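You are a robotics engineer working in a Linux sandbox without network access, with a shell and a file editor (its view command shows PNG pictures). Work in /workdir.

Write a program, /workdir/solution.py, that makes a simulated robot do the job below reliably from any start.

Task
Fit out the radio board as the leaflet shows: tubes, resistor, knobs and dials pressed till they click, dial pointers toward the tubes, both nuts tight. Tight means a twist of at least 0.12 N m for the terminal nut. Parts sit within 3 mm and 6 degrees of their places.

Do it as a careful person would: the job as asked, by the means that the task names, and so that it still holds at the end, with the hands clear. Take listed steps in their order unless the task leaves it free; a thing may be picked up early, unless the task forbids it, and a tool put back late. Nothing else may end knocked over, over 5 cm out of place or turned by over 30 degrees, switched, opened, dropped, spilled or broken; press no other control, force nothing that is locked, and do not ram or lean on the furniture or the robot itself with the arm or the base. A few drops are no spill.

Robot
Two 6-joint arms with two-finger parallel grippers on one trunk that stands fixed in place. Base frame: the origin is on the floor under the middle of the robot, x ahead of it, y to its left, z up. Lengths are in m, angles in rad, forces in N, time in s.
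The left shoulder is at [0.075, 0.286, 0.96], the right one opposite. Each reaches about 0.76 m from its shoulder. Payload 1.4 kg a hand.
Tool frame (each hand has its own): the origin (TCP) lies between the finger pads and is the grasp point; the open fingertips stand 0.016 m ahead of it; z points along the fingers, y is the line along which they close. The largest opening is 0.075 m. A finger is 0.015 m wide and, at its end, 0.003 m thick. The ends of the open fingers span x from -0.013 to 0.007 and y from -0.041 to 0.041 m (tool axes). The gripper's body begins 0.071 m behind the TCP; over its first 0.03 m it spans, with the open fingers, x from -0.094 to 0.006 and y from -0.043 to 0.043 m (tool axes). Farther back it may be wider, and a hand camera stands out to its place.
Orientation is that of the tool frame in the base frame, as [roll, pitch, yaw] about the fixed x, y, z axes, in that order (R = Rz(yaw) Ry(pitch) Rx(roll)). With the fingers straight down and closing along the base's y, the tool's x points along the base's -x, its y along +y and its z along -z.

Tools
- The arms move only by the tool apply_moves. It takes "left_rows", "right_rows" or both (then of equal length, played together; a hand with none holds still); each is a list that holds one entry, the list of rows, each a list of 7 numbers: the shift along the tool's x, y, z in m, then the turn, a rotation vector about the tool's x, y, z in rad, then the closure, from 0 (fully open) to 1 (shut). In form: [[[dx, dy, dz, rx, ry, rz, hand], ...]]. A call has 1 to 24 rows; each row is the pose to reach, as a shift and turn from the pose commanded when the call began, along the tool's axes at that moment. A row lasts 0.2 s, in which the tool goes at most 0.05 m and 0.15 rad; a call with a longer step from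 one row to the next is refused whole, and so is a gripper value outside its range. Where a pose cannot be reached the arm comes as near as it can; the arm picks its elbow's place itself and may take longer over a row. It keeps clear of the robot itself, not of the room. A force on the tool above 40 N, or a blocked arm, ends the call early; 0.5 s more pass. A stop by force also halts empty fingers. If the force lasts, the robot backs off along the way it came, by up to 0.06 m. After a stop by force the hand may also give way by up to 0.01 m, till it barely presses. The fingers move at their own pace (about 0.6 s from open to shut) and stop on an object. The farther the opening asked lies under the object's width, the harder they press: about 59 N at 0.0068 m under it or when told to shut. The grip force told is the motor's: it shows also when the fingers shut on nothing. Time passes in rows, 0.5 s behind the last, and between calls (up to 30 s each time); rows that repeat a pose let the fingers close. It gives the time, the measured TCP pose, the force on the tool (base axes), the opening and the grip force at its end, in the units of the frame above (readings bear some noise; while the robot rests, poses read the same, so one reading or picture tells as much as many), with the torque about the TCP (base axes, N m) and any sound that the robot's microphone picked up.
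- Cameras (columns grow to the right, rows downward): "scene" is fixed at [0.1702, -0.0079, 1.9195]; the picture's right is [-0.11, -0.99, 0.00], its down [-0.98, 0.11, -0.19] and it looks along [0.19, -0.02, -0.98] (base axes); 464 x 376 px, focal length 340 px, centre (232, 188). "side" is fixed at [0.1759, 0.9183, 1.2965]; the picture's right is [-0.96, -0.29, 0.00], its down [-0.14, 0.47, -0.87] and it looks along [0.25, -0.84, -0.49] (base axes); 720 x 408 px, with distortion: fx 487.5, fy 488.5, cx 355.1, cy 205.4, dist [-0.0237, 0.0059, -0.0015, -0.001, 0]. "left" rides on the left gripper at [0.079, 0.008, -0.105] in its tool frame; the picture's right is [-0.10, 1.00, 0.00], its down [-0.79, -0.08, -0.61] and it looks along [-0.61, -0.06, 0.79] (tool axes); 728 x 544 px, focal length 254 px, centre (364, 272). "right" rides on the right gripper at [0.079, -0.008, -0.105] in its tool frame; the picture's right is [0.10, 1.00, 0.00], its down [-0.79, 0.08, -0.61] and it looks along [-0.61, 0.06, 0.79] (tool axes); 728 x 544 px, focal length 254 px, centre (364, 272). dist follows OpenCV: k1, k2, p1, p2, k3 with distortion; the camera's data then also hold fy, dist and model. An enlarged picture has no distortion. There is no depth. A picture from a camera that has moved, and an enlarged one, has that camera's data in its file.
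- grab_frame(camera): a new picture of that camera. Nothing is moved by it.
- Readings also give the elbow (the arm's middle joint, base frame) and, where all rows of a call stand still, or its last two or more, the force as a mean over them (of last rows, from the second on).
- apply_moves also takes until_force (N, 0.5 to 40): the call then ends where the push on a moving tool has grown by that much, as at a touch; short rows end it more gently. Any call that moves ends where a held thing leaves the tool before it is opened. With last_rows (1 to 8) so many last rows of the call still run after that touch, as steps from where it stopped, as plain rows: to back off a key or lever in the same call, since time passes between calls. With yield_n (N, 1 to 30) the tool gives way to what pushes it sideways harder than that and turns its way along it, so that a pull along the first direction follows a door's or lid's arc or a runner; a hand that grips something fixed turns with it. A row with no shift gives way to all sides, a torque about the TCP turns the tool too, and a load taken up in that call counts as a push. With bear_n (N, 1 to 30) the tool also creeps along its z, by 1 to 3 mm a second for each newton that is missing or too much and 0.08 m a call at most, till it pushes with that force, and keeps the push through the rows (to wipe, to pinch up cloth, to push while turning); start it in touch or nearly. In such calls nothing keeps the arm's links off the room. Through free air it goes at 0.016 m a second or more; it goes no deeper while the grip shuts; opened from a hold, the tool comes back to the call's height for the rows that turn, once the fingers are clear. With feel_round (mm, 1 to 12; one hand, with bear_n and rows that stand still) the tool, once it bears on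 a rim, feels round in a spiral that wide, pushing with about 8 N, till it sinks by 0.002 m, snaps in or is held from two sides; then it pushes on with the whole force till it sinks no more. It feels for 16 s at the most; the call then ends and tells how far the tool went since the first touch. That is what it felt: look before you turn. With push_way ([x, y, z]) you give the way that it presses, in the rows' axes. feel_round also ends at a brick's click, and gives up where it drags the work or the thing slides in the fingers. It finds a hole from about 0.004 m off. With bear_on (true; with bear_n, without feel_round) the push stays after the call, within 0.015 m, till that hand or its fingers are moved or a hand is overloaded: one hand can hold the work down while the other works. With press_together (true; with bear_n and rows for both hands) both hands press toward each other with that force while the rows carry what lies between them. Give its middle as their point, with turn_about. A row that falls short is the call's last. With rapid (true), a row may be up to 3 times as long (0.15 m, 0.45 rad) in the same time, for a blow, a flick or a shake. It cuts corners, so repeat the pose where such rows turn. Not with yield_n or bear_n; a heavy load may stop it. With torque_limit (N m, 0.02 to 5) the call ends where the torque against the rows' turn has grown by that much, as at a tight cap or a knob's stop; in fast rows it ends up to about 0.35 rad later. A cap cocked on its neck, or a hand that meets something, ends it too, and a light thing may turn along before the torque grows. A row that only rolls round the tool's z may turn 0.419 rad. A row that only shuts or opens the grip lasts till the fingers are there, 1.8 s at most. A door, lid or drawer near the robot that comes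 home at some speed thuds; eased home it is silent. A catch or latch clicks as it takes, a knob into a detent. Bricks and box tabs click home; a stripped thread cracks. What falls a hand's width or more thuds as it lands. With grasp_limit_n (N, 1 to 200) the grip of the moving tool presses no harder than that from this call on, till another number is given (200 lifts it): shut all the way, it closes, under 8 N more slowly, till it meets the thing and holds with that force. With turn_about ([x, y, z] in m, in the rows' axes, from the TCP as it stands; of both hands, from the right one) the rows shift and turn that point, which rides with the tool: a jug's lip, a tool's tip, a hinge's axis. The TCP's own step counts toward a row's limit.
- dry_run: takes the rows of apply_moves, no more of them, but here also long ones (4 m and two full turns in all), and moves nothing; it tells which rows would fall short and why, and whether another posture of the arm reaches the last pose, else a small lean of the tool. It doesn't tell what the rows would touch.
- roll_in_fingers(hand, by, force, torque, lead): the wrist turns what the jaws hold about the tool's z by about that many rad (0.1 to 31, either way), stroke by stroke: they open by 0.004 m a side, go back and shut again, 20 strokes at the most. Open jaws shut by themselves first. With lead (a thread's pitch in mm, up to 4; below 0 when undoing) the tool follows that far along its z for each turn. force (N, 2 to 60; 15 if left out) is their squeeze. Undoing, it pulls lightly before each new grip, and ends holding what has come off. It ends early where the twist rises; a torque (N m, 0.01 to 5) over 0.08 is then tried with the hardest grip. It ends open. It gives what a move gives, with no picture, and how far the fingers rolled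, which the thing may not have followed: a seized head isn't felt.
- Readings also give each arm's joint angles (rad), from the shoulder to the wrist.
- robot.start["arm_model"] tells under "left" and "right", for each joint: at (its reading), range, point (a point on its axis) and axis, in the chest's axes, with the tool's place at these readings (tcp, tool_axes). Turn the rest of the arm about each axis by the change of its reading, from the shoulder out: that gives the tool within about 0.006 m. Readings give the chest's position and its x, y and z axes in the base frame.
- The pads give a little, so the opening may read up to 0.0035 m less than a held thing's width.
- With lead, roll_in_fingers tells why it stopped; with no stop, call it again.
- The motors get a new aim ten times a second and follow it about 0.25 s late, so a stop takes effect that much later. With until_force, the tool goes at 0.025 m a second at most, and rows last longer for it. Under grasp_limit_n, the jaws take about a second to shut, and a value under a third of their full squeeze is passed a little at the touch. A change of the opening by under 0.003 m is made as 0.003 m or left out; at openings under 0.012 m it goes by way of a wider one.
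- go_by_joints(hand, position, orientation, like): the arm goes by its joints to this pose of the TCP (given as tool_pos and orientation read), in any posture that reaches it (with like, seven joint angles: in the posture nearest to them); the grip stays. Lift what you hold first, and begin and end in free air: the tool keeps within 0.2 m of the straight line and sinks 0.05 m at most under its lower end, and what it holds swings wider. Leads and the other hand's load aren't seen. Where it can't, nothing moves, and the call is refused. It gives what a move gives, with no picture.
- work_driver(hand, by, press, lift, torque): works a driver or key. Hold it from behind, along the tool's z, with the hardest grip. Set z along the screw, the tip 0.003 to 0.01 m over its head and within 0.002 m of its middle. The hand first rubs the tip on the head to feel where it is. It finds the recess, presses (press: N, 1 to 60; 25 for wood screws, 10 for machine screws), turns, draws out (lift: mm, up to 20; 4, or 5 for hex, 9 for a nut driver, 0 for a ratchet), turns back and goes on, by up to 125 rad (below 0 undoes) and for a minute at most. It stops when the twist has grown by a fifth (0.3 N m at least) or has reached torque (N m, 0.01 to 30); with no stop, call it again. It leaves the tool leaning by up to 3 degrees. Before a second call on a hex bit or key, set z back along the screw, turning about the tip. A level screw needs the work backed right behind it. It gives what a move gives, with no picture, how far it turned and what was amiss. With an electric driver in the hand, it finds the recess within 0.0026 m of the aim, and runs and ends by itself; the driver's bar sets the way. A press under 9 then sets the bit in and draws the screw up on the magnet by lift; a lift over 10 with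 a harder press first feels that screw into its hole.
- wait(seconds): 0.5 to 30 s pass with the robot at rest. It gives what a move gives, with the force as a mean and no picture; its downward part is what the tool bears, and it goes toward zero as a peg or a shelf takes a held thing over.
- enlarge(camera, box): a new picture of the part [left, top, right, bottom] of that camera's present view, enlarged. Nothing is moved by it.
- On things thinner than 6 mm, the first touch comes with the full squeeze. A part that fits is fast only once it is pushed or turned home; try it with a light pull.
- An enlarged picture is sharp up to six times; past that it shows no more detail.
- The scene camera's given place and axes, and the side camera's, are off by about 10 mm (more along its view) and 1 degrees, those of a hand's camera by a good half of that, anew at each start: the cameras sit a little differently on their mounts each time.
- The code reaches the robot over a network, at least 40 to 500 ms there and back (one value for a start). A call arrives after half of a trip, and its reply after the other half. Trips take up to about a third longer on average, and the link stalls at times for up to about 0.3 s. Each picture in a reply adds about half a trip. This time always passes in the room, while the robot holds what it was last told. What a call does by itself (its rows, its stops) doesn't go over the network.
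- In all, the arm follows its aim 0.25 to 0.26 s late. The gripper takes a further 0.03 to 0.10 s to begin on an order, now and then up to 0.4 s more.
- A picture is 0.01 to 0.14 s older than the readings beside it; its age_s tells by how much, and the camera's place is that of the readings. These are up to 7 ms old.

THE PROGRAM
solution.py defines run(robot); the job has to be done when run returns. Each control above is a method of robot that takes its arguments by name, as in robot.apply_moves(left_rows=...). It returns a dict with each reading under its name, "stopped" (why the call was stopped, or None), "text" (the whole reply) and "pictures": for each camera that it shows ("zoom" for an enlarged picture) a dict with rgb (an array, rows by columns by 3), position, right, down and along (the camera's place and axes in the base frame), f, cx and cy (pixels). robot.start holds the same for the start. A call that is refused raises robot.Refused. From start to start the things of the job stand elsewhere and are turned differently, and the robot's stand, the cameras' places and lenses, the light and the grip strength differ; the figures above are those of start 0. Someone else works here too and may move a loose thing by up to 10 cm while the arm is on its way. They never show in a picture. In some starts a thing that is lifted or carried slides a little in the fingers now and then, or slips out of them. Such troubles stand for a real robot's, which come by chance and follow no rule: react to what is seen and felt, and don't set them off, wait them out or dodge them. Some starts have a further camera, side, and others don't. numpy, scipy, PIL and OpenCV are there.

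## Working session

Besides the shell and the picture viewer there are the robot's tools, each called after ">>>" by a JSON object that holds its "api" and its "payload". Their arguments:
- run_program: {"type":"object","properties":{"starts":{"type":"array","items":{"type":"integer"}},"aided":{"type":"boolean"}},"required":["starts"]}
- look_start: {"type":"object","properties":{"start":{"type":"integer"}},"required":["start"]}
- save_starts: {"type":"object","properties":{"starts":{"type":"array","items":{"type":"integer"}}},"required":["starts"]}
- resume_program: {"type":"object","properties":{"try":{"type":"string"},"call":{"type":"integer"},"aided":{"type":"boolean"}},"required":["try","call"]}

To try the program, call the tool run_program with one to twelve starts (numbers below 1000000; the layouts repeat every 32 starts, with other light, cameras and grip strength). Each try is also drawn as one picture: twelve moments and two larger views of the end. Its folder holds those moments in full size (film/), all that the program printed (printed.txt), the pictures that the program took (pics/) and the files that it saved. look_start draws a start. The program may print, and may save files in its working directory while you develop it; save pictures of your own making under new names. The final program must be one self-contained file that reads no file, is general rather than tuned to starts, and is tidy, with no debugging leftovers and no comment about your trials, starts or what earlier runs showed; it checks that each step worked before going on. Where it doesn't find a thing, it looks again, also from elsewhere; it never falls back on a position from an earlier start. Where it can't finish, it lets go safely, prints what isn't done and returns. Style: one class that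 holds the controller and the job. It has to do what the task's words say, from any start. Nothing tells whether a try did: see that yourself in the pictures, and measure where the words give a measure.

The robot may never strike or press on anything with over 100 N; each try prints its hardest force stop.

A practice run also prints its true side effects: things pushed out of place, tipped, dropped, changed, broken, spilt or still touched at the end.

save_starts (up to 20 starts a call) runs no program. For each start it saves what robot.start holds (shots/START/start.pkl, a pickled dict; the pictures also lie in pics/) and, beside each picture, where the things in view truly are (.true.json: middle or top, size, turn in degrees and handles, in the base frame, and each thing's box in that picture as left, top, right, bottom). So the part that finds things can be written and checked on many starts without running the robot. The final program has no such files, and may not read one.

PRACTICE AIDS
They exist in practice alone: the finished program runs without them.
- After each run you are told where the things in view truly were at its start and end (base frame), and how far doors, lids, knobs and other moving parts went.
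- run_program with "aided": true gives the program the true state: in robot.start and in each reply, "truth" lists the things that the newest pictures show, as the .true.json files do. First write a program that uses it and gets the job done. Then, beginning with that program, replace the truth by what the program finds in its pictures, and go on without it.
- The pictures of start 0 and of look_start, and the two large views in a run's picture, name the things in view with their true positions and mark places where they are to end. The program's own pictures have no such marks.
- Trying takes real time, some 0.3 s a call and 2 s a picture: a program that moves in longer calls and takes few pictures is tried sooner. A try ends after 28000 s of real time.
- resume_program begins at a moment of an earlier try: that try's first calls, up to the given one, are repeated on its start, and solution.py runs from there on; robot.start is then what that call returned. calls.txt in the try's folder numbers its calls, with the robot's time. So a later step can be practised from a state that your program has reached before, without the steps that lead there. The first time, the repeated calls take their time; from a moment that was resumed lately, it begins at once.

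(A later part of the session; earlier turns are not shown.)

```bash
cd /workdir && cat src/g_job.py && cat src/f_handle.py
```

```text
    # The job

    def withdraw(self, hand):
        """Draw a hand out of whatever it was at. What may be fast on the board is let go, never lifted."""
        arm = self.arms[hand]
        if arm.held and arm.held.seated:
            self.let_go(hand, self.tool(hand) @ invert(arm.grasp))
        if arm.held and self.reply[hand + "_width"] < arm.held.kind.grip[0]:
            arm.held.last_seen, arm.held = middle_of(arm.held.kind, self.tool(hand) @ invert(arm.grasp)), None
        if self.clearances(hand, arm.target, self.obstacles(hand)).min() < 8 * MM:
            if not arm.held and self.reply[hand + "_gripper_force"] > 3 and self.reply[hand + "_width"] > 3 * MM:
                self.grip(hand, min(self.reply[hand + "_width"] + 2 * GAP, OPENING))
            ways = [shift(z=LIFT) @ self.aimed(hand), self.aimed(hand) @ shift(z=-LIFT)][::1 if arm.held else -1]
            for pose in [way for way in ways if not np.isnan(self.solve(hand, way)).any()][:1]:
                self.glide(hand, pose)

    def recover(self):
        """After a mishap: draw the hands back, find the board if it is lost and put down what is still held."""
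        for hand in SIDE:
            self.withdraw(hand)
        if self.board_lost:
            hand = "right" if self.arms["left"].held else "left"
            for each in (OTHER[hand], hand):
                self.park(each)
            try:
                self.overlook_board(hand)
            finally:
                self.play(hand, [PARKED])
        for hand, arm in self.arms.items():
            if arm.held:
                self.set_down(hand)
        for hand in SIDE:
            self.park(hand)

    def inspect(self):
        """Look whether the coils and cans, which nothing holds down, are still in their places."""
        standing = [part for part in self.parts if part.pose is not None and (part.kind.extras or part.kind.name == "can")]
        for part in standing:
            covered = any(other.kind.height > part.kind.height and length((other.pose - part.pose)[:2, 3]) < 0.03
                          for other in standing)
            errors = (self.see_seated(part)[0] for _ in range(2))
            if part.seated and not covered and all(error is None or length(error[:3, 3]) > 6 * MM for error in errors):
                print(f"{part.kind.name}: it has left its place")
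                part.pose, part.seated, part.done = None, False, False

    def persist(self, step, part):
        """Repeat a step until it tells that it is done or one trouble keeps coming back; tells whether it got there."""
        troubles, troubled = [], False
        for _ in range(14):
            try:
                if troubled:
                    self.recover()
                    self.inspect()
                    if not part.seated:
                        part.pose = None
                        self.watch_table(part)
                    troubled = False
                if step(part):
                    return True
            except (Failed, self.robot.Refused) as trouble:
                print(f"{part.kind.name}: {trouble}")
                troubles, troubled = troubles + [str(trouble)], True
                if troubles.count(troubles[-1]) > 3:
                    break
        return False

    def fetch(self, part, stopovers=None):
        """Pick a part up, drawing it out first if need be; gives the hand and the stopovers, if it needs one."""
        for _ in range(5):
            self.locate(part)
            plan = self.plan_pick(part, stopovers)
            if plan:
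                hand, grasp, stopovers = plan
                note('grasp', hand, describe(part.pose @ grasp))
                self.pick(hand, part, grasp)
                return hand, stopovers
            plan = self.plan_drag(part)
            if plan:
                self.drag(part, *plan)
            elif stopovers:
                break
            else:
                self.make_room(part)
        raise Failed("no grasp reaches it")

    def move_aside(self, part, reserved):
        """Put a part on the open table, clear of these obstacles."""
        self.reserved = reserved
        stopovers, self.reserved = self.stopovers(part), []
        self.set_down(*self.fetch(part, stopovers))

    def make_room(self, part):
        """Move the loose part aside that is most in the way of reaching this one."""
        middle = middle_of(part.kind, part.pose)
        loose = {length(middle_of(other.kind, other.pose) - middle): other for other in self.parts
                 if other is not part and other.pose is not None and not other.seated}
        if min(loose, default=1) > 0.16:
            raise Failed("it is out of reach")
        self.move_aside(loose[min(loose)], [block(shift(*middle), 0, 0, -0.1, 0.1, 0.16)])

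    def keep_reachable(self, part):
        """Move a part to the open table if those fitted before it would shut it in."""
        before = self.parts[:[other is part for other in self.parts].index(True)]
        if part.pose is None or not before or length((invert(self.board) @ part.pose)[:2, 3] / (0.36, 0.27)) > 1:
            return True
        poses = [other.pose for other in before]
        for other in before:
            other.pose = self.board @ other.place.seat
        shut_in = all(self.holds(hand, part, part.pose, LIFT)[1].min(initial=np.inf) > 4.5 for hand in SIDE)
        reserved = [item for other in before for item in blocks_of(other.kind, other.pose)]
        for other, pose in zip(before, poses):
            other.pose = pose
        if shut_in:
            note('shut in', part.kind.name)
            self.move_aside(part, reserved)
        return True

    def fit(self, part):
        """Take a part to its place, or to a stopover if no single grasp does; tells whether its turn is over."""
        if part is not self.pending()[0]:
            return True
        if not part.seated:
            hand, stopovers = self.fetch(part)
            if part.kind.extras:
                self.see_pins(hand)
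            seat = (self.board @ part.place.seat)[None]
            pose = None if stopovers else self.destination(hand, seat, 0, part.place.headroom)
            if pose is None:
                self.set_down(hand, stopovers)
                return False
            note('insert', describe(pose @ self.arms[hand].grasp))
            self.insert(hand, part, pose)
        elif part.place.snaps:
            self.press_again(part)
        if part.kind.name == "nut":
            self.tighten(part)
        part.done = True
        return True

    def pending(self):
        return [part for part in self.parts if not part.done]

    def review(self):
        """Check the table between two parts, and the board when all are fitted."""
        if self.pending():
            self.watch_table()
        else:
            self.inspect()
        return True

    def build(self):
        try:
            self.take_stock()
            for part in self.parts:
                if not self.persist(self.keep_reachable, part):
                    self.recover()
            for _ in range(2 * len(self.parts)):
                with suppress(Failed, self.robot.Refused):
                    self.review()
                note('==', [part.kind.name for part in self.pending()[:1]], 't', self.reply['time_s'])
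                if not self.pending() or not self.persist(self.fit, self.pending()[0]):
                    break
        except (Failed, self.robot.Refused) as trouble:
            print(f"Cannot go on: {trouble}")
        self.finish()
        missing = [part.kind.name for part in self.pending()]
        print("Not done: " + ", ".join(missing) if missing else "The radio is fitted out.")

    def finish(self):
        """Let go of everything and draw both arms back."""
        for _ in range(3):
            try:
                return self.recover()
            except (Failed, self.robot.Refused) as trouble:
                print(f"Drawing back: {trouble}")


def run(robot):
    RadioBuilder(robot).build()

    # Handling

    def aimed(self, hand):
        return self.tool(hand, self.arms[hand].target)

    def grip(self, hand, width):
        arm = self.arms[hand]
        arm.width = width
        self.play(hand, [arm.target], arm.force)
        return self.reply[hand + "_width"]

    def glide(self, hand, pose, spacing=8 * MM, force=FREE):
        """Move the tool straight to a pose."""
        self.play(hand, self.line(hand, self.aimed(hand), pose, spacing), force)

    def bear(self, hand, force, steps=3):
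        """Push with a force, by aiming as far off as the soft joints give."""
        self.play(hand, [self.arms[hand].target] * steps, force)

    def close_in(self, hand, part, grasp):
        """Bring the tool by sight to a pose in a resting part's frame, going on only while it is in line."""
        back, lead = BACK_OFF, np.zeros(3)
        goal = part.pose @ grasp @ shift(z=-back)
        self.travel(hand, self.solve(hand, goal))
        for _ in range(6):
            view = self.hide_hand(self.look(hand, corners_of(part.kind, part.pose, 8 * MM)))
            fit = self.refit(view, part.kind, part.pose)
            if fit.share < 0.33 or length(fit.pose[:3, 3] - part.pose[:3, 3]) > 12 * MM:
                raise Failed("it is no longer where it was")
            part.pose, tool = fit.pose, self.tool(hand, view.angles)
            miss = (invert(tool) @ part.pose @ grasp @ shift(z=-back))[:3, 3]
            note('  see', fit.share, back * 1e3, miss * 1e3, lead * 1e3)
            if not back and length(miss * (1, 0.6, 1)) < 1.7 * MM:
                return
            lead += 0.6 * (invert(tool) @ goal)[:3, 3] * (not back, 1, not back)
            back = max(back - 2 * BACK_OFF / 3, 0) if abs(miss[1]) < 0.6 * GAP else back
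            goal = part.pose @ grasp @ shift(z=-back)
            self.glide(hand, goal @ shift(*lead))
        if back:
            raise Failed("the hand does not get in line with it")

    def drag(self, part, hand, touch, way):
        """Draw a part that no grasp reaches toward open ground, under the shut fingertips."""
        self.grip(hand, 0)
        self.close_in(hand, part, invert(part.pose) @ shift(z=2 * HOVER) @ part.pose @ touch)
        self.glide(hand, shift(z=-2 * HOVER) @ self.aimed(hand), 1.5 * MM, (0, 0, -2.5))
        part.pose = shift(*way) @ part.pose
        self.glide(hand, shift(*way) @ self.aimed(hand), 4 * MM, (0, 0, -2.5))
        self.bear(hand, FREE)
        self.glide(hand, shift(z=LIFT) @ self.aimed(hand))
        self.leave(hand, part)

    def leave(self, hand, part):
        """A part that is left leaning or tipped settles in its own way, so its pose is no longer known."""
        part.last_seen = middle_of(part.kind, part.pose)
        if abs(np.arccos(np.clip(part.pose[2, 2], -1, 1)) - part.kind.tilts[:, 0]).min() > 2 * DEG:
            self.park(hand)
            part.pose = None

    def take(self, hand, part, grasp):
        """Close in on a part and grip it."""
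        arm = self.arms[hand]
        self.grip(hand, jaws(part.kind, GAP))
        self.close_in(hand, part, grasp)
        width = self.grip(hand, 0)
        note('gripped', width * 1e3)
        if not -5 * MM < width - jaws(part.kind, 0) < 2 * MM:
            self.grip(hand, jaws(part.kind, GAP))
            raise Failed("the fingers did not close on it properly")
        arm.grasp = arm.first_grasp = centred(invert(part.pose) @ self.tool(hand))
        arm.held, part.pose = part, None

    def pick(self, hand, part, grasp):
        """Take a part, lift it and see how it sits in the fingers."""
        self.take(hand, part, grasp)
        self.glide(hand, shift(z=LIFT) @ self.aimed(hand))
        self.see_held(hand)

    def let_go(self, hand, pose):
        """Leave the held part at this pose."""
        arm = self.arms[hand]
        self.bear(hand, FREE, 2)
        part, arm.held = arm.held, None
        part.pose, part.last_seen = pose, middle_of(part.kind, pose)
        self.grip(hand, jaws(part.kind, GAP))
        self.glide(hand, self.aimed(hand) @ shift(z=-BACK_OFF))

    def set_down(self, hand, stopovers=None):
        """Put the held part on the bare table, where it can be taken up well again."""
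        arm, part = self.arms[hand], self.arms[hand].held
        pose = self.destination(hand, *(stopovers or self.stopovers(part)), LIFT)
        if pose is None:
            raise Failed("there is no room to put it down")
        self.travel(hand, self.solve(hand, shift(z=LIFT) @ pose @ arm.grasp))
        self.see_held(hand)
        self.glide(hand, shift(z=5 * MM) @ pose @ arm.grasp)
        self.glide(hand, shift(z=-1.5 * MM) @ pose @ arm.grasp, 2 * MM)
        self.let_go(hand, pose)
        note('down', np.arccos(pose[2, 2].clip(-1, 1)) / DEG, describe(pose @ arm.grasp))
        self.leave(hand, part)

    def align(self, hand, seat, play):
        """Bring the held part by sight to a pose on the board."""
        arm, goal = self.arms[hand], self.aimed(hand)
        for gain in (1, 0.7, 0.5, 0.5, 0.5, 0.5):
            self.ease_in(hand, goal, shift(z=-HOVER) @ goal)
            seen = self.measure(hand, seat)
            miss = to_step(invert(seen) @ settle_spin(arm.held.kind, seat, seen))
            note(' align', (seen - seat)[:3, 3] * 1e3, miss[3:] / DEG)
            if length(miss[:3]) > 25 * MM or length(miss[3:]) > 25 * DEG:
                raise Failed("it has shifted in the fingers")
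            if length((seen - seat)[:3, 3] * (1, 1, 0.2)) < play and length(miss[3:] * (1, 1, 0.7)) < 1.5 * DEG:
                break
            goal = goal @ invert(arm.grasp) @ to_pose(gain * miss) @ arm.grasp
        return seen

    def enter(self, hand, spot, seat):
        """Lower the held part into its mount; where it lands beside it, lift it and correct the aim."""
        self.travel(hand, self.solve(hand, self.board @ shift(z=spot.headroom) @ seat @ self.arms[hand].grasp))
        if spot.headroom > spot.entry + 20 * MM:
            self.align(hand, shift(z=spot.headroom) @ seat, 2.5 * MM)
        self.glide(hand, shift(z=spot.entry + HOVER - spot.headroom) @ self.aimed(hand))
        offset = np.zeros(2)
        for attempt, spin in enumerate(np.array([0, 0, 4, -4, 0, 8, -8]) * DEG * bool(spot.kind.extras)):
            seen = self.align(hand, shift(*offset, spot.entry + HOVER) @ seat @ turn(Z, spin), 1 * MM)
            top = self.aimed(hand)
            self.glide(hand, shift(z=spot.lowered - (seen - seat)[2, 3]) @ top, 2 * MM)
            if spot.guided:
                self.bear(hand, (0, 0, -4), 4)
            miss = (self.measure(hand, seat) - seat)[:3, 3]
            note(' probe', miss * 1e3, self.reply[hand + '_wrist_force'], self.sounds[-2:])
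            if spot.guided and spot.entry - miss[2] > max(2.5 * MM, 0.32 * spot.entry) and length(miss[:2]) < 4 * MM:
                return self.glide(hand, shift(z=-spot.lowered) @ self.aimed(hand), force=(0, 0, -4))
            if not spot.guided and miss[2] < spot.lowered + 4 * MM and length(miss[:2]) < 1.5 * MM:
                return None
            self.glide(hand, top)
            offset = np.clip(offset - 0.6 * miss[:2] + self.random.normal(size=2) * 0.25 * MM * attempt, -3 * MM, 3 * MM)
        raise Failed("it does not go into its place")

    def press(self, hand):
        """Push the held part harder and harder; tells whether it clicked."""
        for force in PUSHES:
            if "snap" not in str(self.sounds):
                with suppress(Stopped):
                    self.bear(hand, force)
                note(' press', force, self.sounds[-1], self.reply[hand + '_wrist_force'], self.reply['stopped'] and 'stop')
        return "snap" in str(self.sounds)

    def press_home(self, hand, part, seat):
        """Press the held part until it clicks. Where no click is heard, a light pull tells whether it is fast."""
        height = 0.0
        if not self.press(hand):
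            self.bear(hand, FREE)
            height = (self.measure(hand, seat) - seat)[2, 3]
            self.glide(hand, shift(z=height + 8 * MM) @ self.aimed(hand), 3 * MM)
            part.seated = (self.measure(hand, seat) - seat)[2, 3] < height + 3 * MM
            note(' pull', height * 1e3, part.seated)
            if not part.seated:
                raise Failed("it does not click")
            self.glide(hand, shift(z=-8 * MM) @ self.aimed(hand))
        self.let_go(hand, self.board @ shift(z=height) @ seat)
        if height > 1.5 * MM:
            raise Failed("it sticks short of its place")

    def insert(self, hand, part, pose):
        """Put the held part in its place, let go of it and make sure that it is there."""
        seat = invert(self.board) @ pose
        self.sounds = []
        self.enter(hand, part.place, seat)
        if part.place.snaps:
            part.seated = True
            return self.press_home(hand, part, seat)
        self.let_go(hand, self.board @ seat)
        for witness in (hand, None):
            error, _ = self.see_seated(part, witness)
            if error is not None and length(error[:3, 3]) < 3 * MM and length(to_step(error)[3:]) < 5 * DEG:
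                part.seated = True
                return None
        part.pose = part.pose if error is None else part.pose @ error
        raise Failed("it does not sit right")

    def press_again(self, part):
        """Take a part that sticks in its mount anew, and press it home."""
        options = [(cost, hand, grasp) for hand in SIDE for grasp, cost in zip(*self.holds(hand, part, part.pose, LIFT))]
        if not options:
            raise Failed("no grasp reaches it")
        _, hand, grasp = min(options, key=first_of)
        seat = invert(self.board) @ part.pose
        seat[2, 3] = part.place.seat[2, 3]
        self.sounds = []
        self.take(hand, part, grasp)
        self.press_home(hand, part, seat)

    # Tightening

    def plan_strokes(self, part):
        """The hand, and its grasps in clockwise order, that give the longest free stroke round a nut."""
        seat, best = self.board @ part.place.seat, (0, None, None)
        for hand in SIDE:
            obstacles = self.obstacles(hand, without=part)
            for lean in np.arange(-0.6, 1.1, 0.1):
                grasps = (shift(z=part.kind.grip[1:].mean()) @ pointing(-np.arange(NOTCHES) * 2 * np.pi / NOTCHES, lean)
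                          @ shift(2.5 * MM, 0, -8.5 * MM))
                free = sum(self.rate_poses(hand, shift(z=depth) @ seat @ grasps, obstacles, jaws(part.kind, 4 * MM))
                           for depth in (0, -THREAD, LIFT)) < 15
                runs = np.array([np.roll(free, -k) for k in range(NOTCHES // 2)]).cumprod(0).sum(0)
                merit = (runs.max() - 3) * (1 - 0.3 * abs(lean))
                if merit > best[0]:
                    best = merit, hand, np.roll(grasps, -runs.argmax(), 0)[:runs.max()]
        if best[1] is None:
            raise Failed("there is no room to turn it")
        note('strokes', best[1], len(best[2]), describe(seat @ best[2][len(best[2]) // 2]))
        return best[1:]

    def sweep(self, hand, poses):
        """Pass through these tool poses; gives the twist about the vertical that is felt at the end."""
        angles = self.solve(hand, poses)
        if np.isnan(angles).any(1).all():
            raise Failed("the way leads out of reach")
        self.play(hand, angles[~np.isnan(angles).any(1)])
        return self.reply[hand + "_ft_torque"][2]

    def tighten(self, part):
        """Run a nut down in a light grip, which slips once it is seated, and then pull it tight in a hard one."""
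        hand, grasps = self.plan_strokes(part)
        loose, middle = jaws(part.kind, 4 * MM), len(grasps) // 2
        seat = self.board @ part.place.seat
        part.pose = shift(z=part.pose[2, 3] - seat[2, 3]) @ seat
        self.grip(hand, loose)
        self.travel(hand, self.solve(hand, shift(z=LIFT) @ part.pose @ grasps[middle]))
        self.glide(hand, shift(z=12 * MM) @ part.pose @ grasps[middle])
        self.glide(hand, self.see_seated(part, hand)[1] @ grasps[middle])
        self.sweep(hand, self.aimed(hand) @ invert(grasps[middle]) @ grasps[:middle][::-1])
        advance, idle, passes = PITCH * (len(grasps) - 1) / NOTCHES, [], 0
        for stroke in range(int(1.8 * THREAD / advance) + 4):
            if stroke % round(PITCH / advance) == 0:
                error, pose = self.see_seated(part, hand)
                if error is None:
                    raise Failed("it does not show on its post")
                part.pose, pose = part.pose @ shift(z=error[2, 3]), pose @ shift(z=error[2, 3])
            nearly_down = len(idle) > 1 and seat[2, 3] - part.pose[2, 3] > THREAD - 1.2 * MM
            way = pose @ shift(z=-np.linspace(0, advance, len(grasps))) @ grasps
            self.grip(hand, jaws(part.kind, -1.8 * MM))
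            idle.append(self.sweep(hand, way[:-2] if nearly_down else way))
            if nearly_down:
                twist = self.pull_tight(hand, pose, way[-3], np.median(idle))
                passes = passes + 1 + (twist > AMPLE_TWIST) if twist > TWIST else 0
            note(' stroke', stroke, (seat - part.pose)[2, 3] * 1e3, idle[-1], passes, self.reply[hand + '_width'])
            self.grip(hand, loose)
            if passes >= 4:
                return self.glide(hand, shift(z=LIFT) @ self.aimed(hand))
            if not passes:
                part.pose, pose = part.pose @ shift(z=-advance), pose @ shift(z=-advance)
            self.sweep(hand, way[-3 if nearly_down else -1::-1])
        raise Failed("it does not get tight")

    def pull_tight(self, hand, pose, tool, idle):
        """Turn a nut on by small steps in the hardest grip; gives the highest twist that it has borne."""
        self.grip(hand, 0)
        highest = 0.0
        for angle in np.arange(3, 16, 3) * DEG:
            twist = self.sweep(hand, pose @ turn(Z, [-angle, -angle]) @ invert(pose) @ tool) - idle
            note('  twist', twist, self.sounds[-1])
            highest = max(highest, twist)
            if highest > AMPLE_TWIST or (angle > 5 * DEG and highest < 0.4 * TWIST):
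                break
        return highest
```

```bash
cd /workdir && cat src/e_find.py
```

```text
    # Finding things

    def survey(self):
        """Views of the whole table from both hands."""
        views = []
        for hand, side in SIDE.items():
            for x, y, heading, lean in OUTLOOKS:
                angles = self.solve(hand, shift(x, y * side, 0.98) @ pointing(heading * side, lean))
                if not np.isnan(angles).any() and self.clearances(hand, angles, self.obstacles(hand)).min() > 15 * MM:
                    self.travel(hand, angles)
                    views.append(self.hide_hand(self.look(hand, box=WIDE)))
        return views

    def view_of(self, points, elevation, distance, earlier):
        """Go and look at these points from about this elevation, and from another side than in the earlier views."""
        middle = points.mean(0)

        def cost(rays):
            alike = sum(np.maximum(unit(rays) @ unit(view.pose[:3, 3] - middle) - 0.75, 0) for view in earlier)
            return 2 * abs(np.arcsin(unit(rays)[:, 2]) - elevation) + 4 * length(rays) + 6 * alike

        _, angles, hand = min((self.vantage(hand, middle, cost, distance) for hand in SIDE), key=first_of)
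        if angles is None:
            raise Failed("there is no place to look from")
        self.travel(hand, angles)
        return self.hide_hand(self.look(hand, points))

    def search(self, views, parts, least):
        """Find in these views where the given parts lie, if they show with at least this merit; tells whether all do."""
        fixed = self.walls + [place_block(self.board, BOARD_BLOCKS[0])]
        for view in views:
            view.wood, view.usual = wood_map(view, self.table, fixed + self.racks)
        maps = {height * MM: tint_maps(views, height * MM) for height in (7, 17, 35, 60)}
        for kind_of_part in KINDS.values():
            lost = [part for part in parts if part.kind is kind_of_part]
            if lost:
                taken = fixed + [item for part in self.parts if part.pose is not None
                                 for item in blocks_of(part.kind, part.pose)]
                poses = search_parts(views, maps, kind_of_part, self.table, taken, self.doubt, len(lost), least)
                # Those nearest to the row of sockets go first, before tall tubes stand beside them.
                poses.sort(key=lambda pose: length(((invert(self.board) @ pose)[:2, 3] - (0, 0.1)) * (0.4, 1)))
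                for part, pose in zip(lost, poses):
                    part.pose, part.last_seen = pose, middle_of(part.kind, pose)
                note('found', kind_of_part.name, [middle_of(kind_of_part, pose) * 1e3 for pose in poses])
        return all(part.pose is not None for part in parts)

    def calibrate_scene(self):
        """Correct the fixed camera's pose by how it sees the board."""
        whole = to_view(self.robot.start["pictures"]["scene"])
        middle, size = project(whole, self.board[:3, 3]), np.array(whole.clear.shape[::-1])
        corner = np.clip(middle - size / 5, 0, 0.6 * size)
        box = np.round(np.r_[corner, corner + 0.4 * size], 2).tolist()
        view = to_view(self.robot.enlarge(camera="scene", box=box)["pictures"]["zoom"])
        fit = search_board(view, [self.board] + spot_board(view)[:3])
        note('scene', fit and (fit.share, S(invert(self.board) @ fit.pose)))
        close = fit and abs(heading_of(invert(self.board) @ fit.pose)) < 10 * DEG
        self.scene_pose = self.board @ invert(fit.pose) @ whole.pose if close else whole.pose

    def overview(self):
        """The fixed camera's view of the table, with both arms parked."""
        for hand in SIDE:
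            self.park(hand)
        view = to_view(self.robot.grab_frame(camera="scene")["pictures"]["scene"])
        view.pose = self.scene_pose
        for hand in SIDE:
            for centre, radius in zip(*self.balls(hand, PARKED, OPENING)):
                hide(view, square_round(centre, radius))
        return view

    def take_stock(self):
        """Calibrate the arms and find the board, its surroundings and the parts."""
        for hand, arm in self.arms.items():
            arm.width = 0.0
            self.play(hand, [PARKED])
        for hand in SIDE:
            self.calibrate_arm(hand)
        self.calibrate_scene()
        views = self.survey()
        self.walls, self.racks, self.table = spot_furniture(views, self.board)
        self.doubt = 0.15 * np.clip(length(MAP - self.board[:3, 3]) / 0.1 - 5.2, 0, 1.5)
        self.search(views, self.parts, 0.4)
        self.scene = self.overview()

    def examine(self, part):
        """Look closely at a loose part, from several sides if need be; tells whether it is really there."""
        kind_of_part, views = part.kind, []
        for remaining in (2, 1, 0):
            elevation = 24 if kind_of_part.extras else 55
            views.append(self.view_of(corners_of(kind_of_part, part.pose, 20 * MM), elevation * DEG, (0.16, 0.4), views))
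            middle = shift(*middle_of(kind_of_part, part.pose))
            ends = (0,) if is_upright(part.pose) else (0, np.pi)
            fits = [max((check_part(views, kind_of_part, shift(*shake) @ middle @ turn(Z, end) @ invert(middle) @ part.pose)
                         for shake in np.array([(0, 0), (1, 0), (-1, 0), (0, 1), (0, -1)]) * 9 * MM), key=first_of)
                    for end in ends]
            share, pose = fits[-1] if fits[-1][0] > fits[0][0] + 0.06 else fits[0]
            lead = np.inf
            if kind_of_part.period and share > 0.5 and pose[2, 2] > -0.3:
                lead, spun = max((find_spin(views[-1], kind_of_part, self.refit(views[-1], kind_of_part, pose).pose)
                                  for good, pose in fits if good > 0.8 * share), key=first_of)
                pose = spun if lead > 1 else pose
            note('examine', views[-1].hand, [fit[0] for fit in fits], lead, (middle_of(kind_of_part, pose) - middle[:3, 3]) * 1e3)
            if share > 0.45:
                part.pose, part.last_seen = pose, middle_of(kind_of_part, pose)
                if share > (0.56 if len(views) > 1 else 0.66) and (lead > 2 or not remaining):
                    return True
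            elif len(views) > 1 or share < 0.3:
                break
        return False

    def likely_places(self, part):
        """Where to look for a lost part: at what has turned up, where it was last, round there and then everywhere."""
        if part.last_seen is not None:
            known = [item for other in self.parts if other.pose is not None for item in blocks_of(other.kind, other.pose)]
            unexplained = self.arrivals * (np.min([gap_to(known, MAP + (0, 0, z)) for z in (0.01, 0.04)], 0) > 5 * MM)
            note('arrivals', [point * 1e3 for point in spot_arrivals(unexplained, part.kind)])
            below = np.r_[part.last_seen[:2], TABLE]
            yield from spot_arrivals(unexplained, part.kind) + [below]
            views = []
            for _ in range(3):
                views.append(self.view_of(square_round(below, 0.13), 70 * DEG, (0.28, 0.45), views))
            if self.search(views, [part], 0.5):
                yield part.last_seen
        for _ in range(3):
            if self.search(self.survey(), [part], 0.3):
                yield part.last_seen

    def views_round(self, point, reach):
        """Views of a point from up to three sides, well above whatever may lie there."""
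        views, self.reserved = [], [block(shift(*point[:2], TABLE), 0, 0, 0, 0.045, 0.16)]
        with suppress(Failed):
            for elevation in (60, 42, 42):
                views.append(self.view_of(square_round(np.r_[point[:2], TABLE + 0.025], reach), elevation * DEG, (0.18, 0.4), views))
        self.reserved = []
        return views

    def identify(self, part, point):
        """Tells whether a part lies near a point, in whatever way. A doubtful pose has to show twice."""
        kind_of_part, part.pose, earlier = part.kind, None, None
        things = [item for item in self.things() if not any(item is rack for rack in self.racks)]
        self.doubt += 0.12 * (length((MAP - point)[..., :2]) < 0.03)
        for _ in range(3):
            views = self.views_round(point, 0.6 * kind_of_part.height + 0.035)
            share, pose = find_pose(views, kind_of_part, point, things, self.racks) if len(views) > 1 else (0, None)
            note('identify', point * 1e3, share, pose is not None and (middle_of(part.kind, pose) * 1e3, np.arccos(pose[2, 2].clip(-1, 1)) / DEG))
            if share < 0.42:
                break
            point = middle_of(kind_of_part, pose)
            alike = earlier is not None and abs(carry(pose, kind_of_part.balls[:, :3]) - earlier).max() < 6 * MM
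            if share > 0.7 or (share > 0.52 and alike):
                part.pose, part.last_seen = pose, point
                return True
            earlier = carry(pose, kind_of_part.balls[:, :3])
        return False

    def find_again(self, part):
        """Search for a lost part; tells whether it was found."""
        for point in self.likely_places(part):
            if part.pose is not None and self.examine(part):
                return True
            if self.identify(part, point):
                if part.kind.period:
                    self.examine(part)
                return True
        return False

    def watch_table(self, needed=None):
        """Take a new overview and search for all loose parts that have left their places; one may be needed now."""
        before, self.scene = self.scene, self.overview()
        change, fresh = compare_views(before, self.scene)
        self.arrivals = sample(fresh, map_pixels(self.scene, TABLE + 0.02)) * self.table
        loose = [part for part in self.parts if not part.seated and part.last_seen is not None and part is not needed]
        gone = [part for part in loose
                if part.pose is None or (change_on(self.scene, change, part) > 0.008 and not self.examine(part))]
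        note('watch', [part.kind.name for part in gone])
        for part in gone:
            part.pose = None
        if needed and not self.find_again(needed):
            raise Failed("it is not to be found")
        for part in gone:
            if not self.find_again(part):
                part.last_seen = None

    def locate(self, part):
        """Make sure where and how a loose part lies."""
        if part.pose is None or not self.examine(part):
            part.pose = None
            self.watch_table(part)

    def refit(self, view, kind_of_part, pose):
        """Fit a resting part closely, near a known pose."""
        return fit_part(view, kind_of_part, pose, resting(kind_of_part, pose, 4, 1, 0.4, 6), (7, 4, 2, 1), 0.3 * MM)

    def fit_board(self, view):
        """The board's pose as it shows in a view, whatever may hide some of it."""
        arm, clear = self.arms[view.hand], view.clear.copy()
        self.hide_hand(view)
        for part in self.parts:
            pose = self.tool(view.hand, view.angles) @ invert(arm.grasp) if part is arm.held else part.pose
            for item in [] if pose is None else blocks_of(part.kind, pose):
                hide(view, block_points(item))
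        for spread, reaches in ((3, (6, 3, 1.5, 0.8, 0.5)), (8, (14, 9, 6, 3, 1.5, 0.8, 0.5))):
            fit = fit_edges([view], board_edges, self.board, certainty(spread, spread, 2, 0.4, 0.4, spread / 6), reaches)
            note('  board', S(invert(self.board) @ fit.pose), fit.share, fit.count)
            if fit.share > 0.35 or fit.sought < 40:
                view.clear = clear
                if fit.share <= 0.35:
                    return self.board
                if length((fit.pose - self.board)[:2, 3]) > 7 * MM:
                    self.move_board(fit.pose)
                return fit.pose
        self.board_lost = True
        raise Failed("the board does not show where it was")

    def see_held(self, hand, around=None):
        """Measure how the part sits in the fingers, in a view that also shows the surroundings of a point."""
        arm = self.arms[hand]
        kind_of_part = arm.held.kind
        points = corners_of(kind_of_part, self.tool(hand) @ invert(arm.grasp), 8 * MM)
        view = self.look(hand, points if around is None else np.vstack([points, square_round(around, 0.06)]))
        tool, taken = self.tool(hand, view.angles), invert(arm.first_grasp)
        steady, slid = (fit_part(view, kind_of_part, tool @ taken,
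                                 reframe(certainty(slide, 1.5, slide, 0.7, swivel, 0.7), taken), reaches, 0.3 * MM)
                        for slide, swivel, reaches in ((1.5, 0.6, (4, 2, 1, 0.6)), (6, 8, (12, 7, 4, 2, 1, 0.6))))
        fit = slid if slid.share > steady.share + 0.06 else steady
        lead, spun = find_spin(view, kind_of_part, fit.pose) if len(kind_of_part.marks) else (0, fit.pose)
        spin = heading_of(invert(fit.pose) @ spun)
        pose = fit.pose @ turn(Z, 0.4 * spin * (lead > 2) if abs(spin) < 7 * DEG else spin * (lead > 3))
        note('  held', S(arm.first_grasp @ invert(tool) @ pose), (steady.share, slid.share), lead)
        if fit.share < 0.33:
            raise Failed("it does not show in the fingers")
        arm.grasp = invert(pose) @ tool
        arm.first_grasp = arm.grasp if fit is slid else invert(pose) @ fit.pose @ arm.first_grasp
        return view

    def posture_to_show(self, hand):
        """Motor angles that turn the foot of the held part toward the camera of the other, parked hand."""
        arm, draw, count = self.arms[hand], self.random.uniform, 20000
        camera, foot = self.camera(OTHER[hand], PARKED), invert(arm.grasp)
        rays = unit(np.c_[draw(-1.15, 1.15, count), draw(-0.85, -0.2, count), np.ones(count)])
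        tools = shift(*carry(camera, rays * draw(0.2, 0.34, (count, 1))).T) @ to_pose(
            np.c_[0 * rays, Rotation.random(count, self.random).as_rotvec()]) @ arm.grasp
        angles, sight = self.solve(hand, tools), unit((arm.grasp @ invert(tools) @ camera)[:, :3, 3])
        costs = (6 * abs(np.arccos(-sight[:, 2]) - 35 * DEG) + 0.4 * length(angles - arm.target)
                 + np.exp(-np.minimum(angles - LOWEST, HIGHEST - angles) / 0.12).sum(1))
        best = np.argsort(costs)[:min(np.isfinite(costs).sum(), 300)]
        lines, balls = carry(foot, sight[best, None] * np.linspace(0.02, 0.2, 10)[:, None]), hand_balls(arm.width)
        hidden = (length(lines[:, :, None] - balls[:, :3]) - balls[:, 3]).min((1, 2)) < 8 * MM
        cramped = self.clearances(hand, angles[best], self.obstacles(hand)).min(1) < 30 * MM
        if cramped.all():
            raise Failed("there is no room to show its pins")
        return angles[best[np.argmin(hidden + 2 * cramped)]]

    def see_pins(self, hand):
        """Measure the spin of a held coil with the other hand's camera: from its own, the coil hides its pins."""
        arm = self.arms[hand]
        kind_of_part = arm.held.kind
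        for _ in range(3):
            self.travel(hand, self.posture_to_show(hand))
            pose = self.tool(hand) @ invert(arm.grasp)
            view = self.hide_hand(self.look(OTHER[hand], corners_of(kind_of_part, pose, 15 * MM)))
            fit = fit_edges([view], lambda eye: solid_edges(kind_of_part.solid, eye, np.array(SHINY), 1.5 * MM), pose,
                            resting(kind_of_part, pose, 6, 6, 2, 2), (14, 9, 5, 3, 1.5, 1), 0.3 * MM)
            lead, spun = find_spin(view, kind_of_part, fit.pose)
            spin = turn(Z, -heading_of(invert(pose) @ spun))
            note('pins', S(invert(pose) @ fit.pose), fit.share, lead, heading_of(spin) / DEG)
            if fit.share > 0.4 and lead > 4:
                arm.grasp, arm.first_grasp = spin @ arm.grasp, spin @ arm.first_grasp
                return

    def measure(self, hand, seat):
        """Where the held part is, in the board's frame."""
        view = self.see_held(hand, (self.board @ seat)[:3, 3])
        return invert(self.fit_board(view)) @ self.tool(hand, view.angles) @ invert(self.arms[hand].grasp)

    def see_seated(self, part, hand=None):
        """How far a part on the board is off its known pose, and that pose, as this hand or a fresh view shows it."""
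        points = np.vstack([square_round(part.pose[:3, 3], 0.06), corners_of(part.kind, part.pose, 5 * MM)])
        view = self.hide_hand(self.look(hand, points)) if hand else self.view_of(points, 45 * DEG, (0.16, 0.4), [])
        seat = invert(self.board) @ part.pose
        expected = self.fit_board(view) @ seat
        # The mount holds it from the sides, which settles what one view leaves open.
        fit = fit_part(view, part.kind, expected, resting(part.kind, expected, 1, 3, 1.5, 3), (6, 3, 1.5, 1), 0.2 * MM)
        note('seated', S(invert(expected) @ fit.pose), fit.share)
        return invert(expected) @ fit.pose if fit.share > 0.3 else None, expected
```

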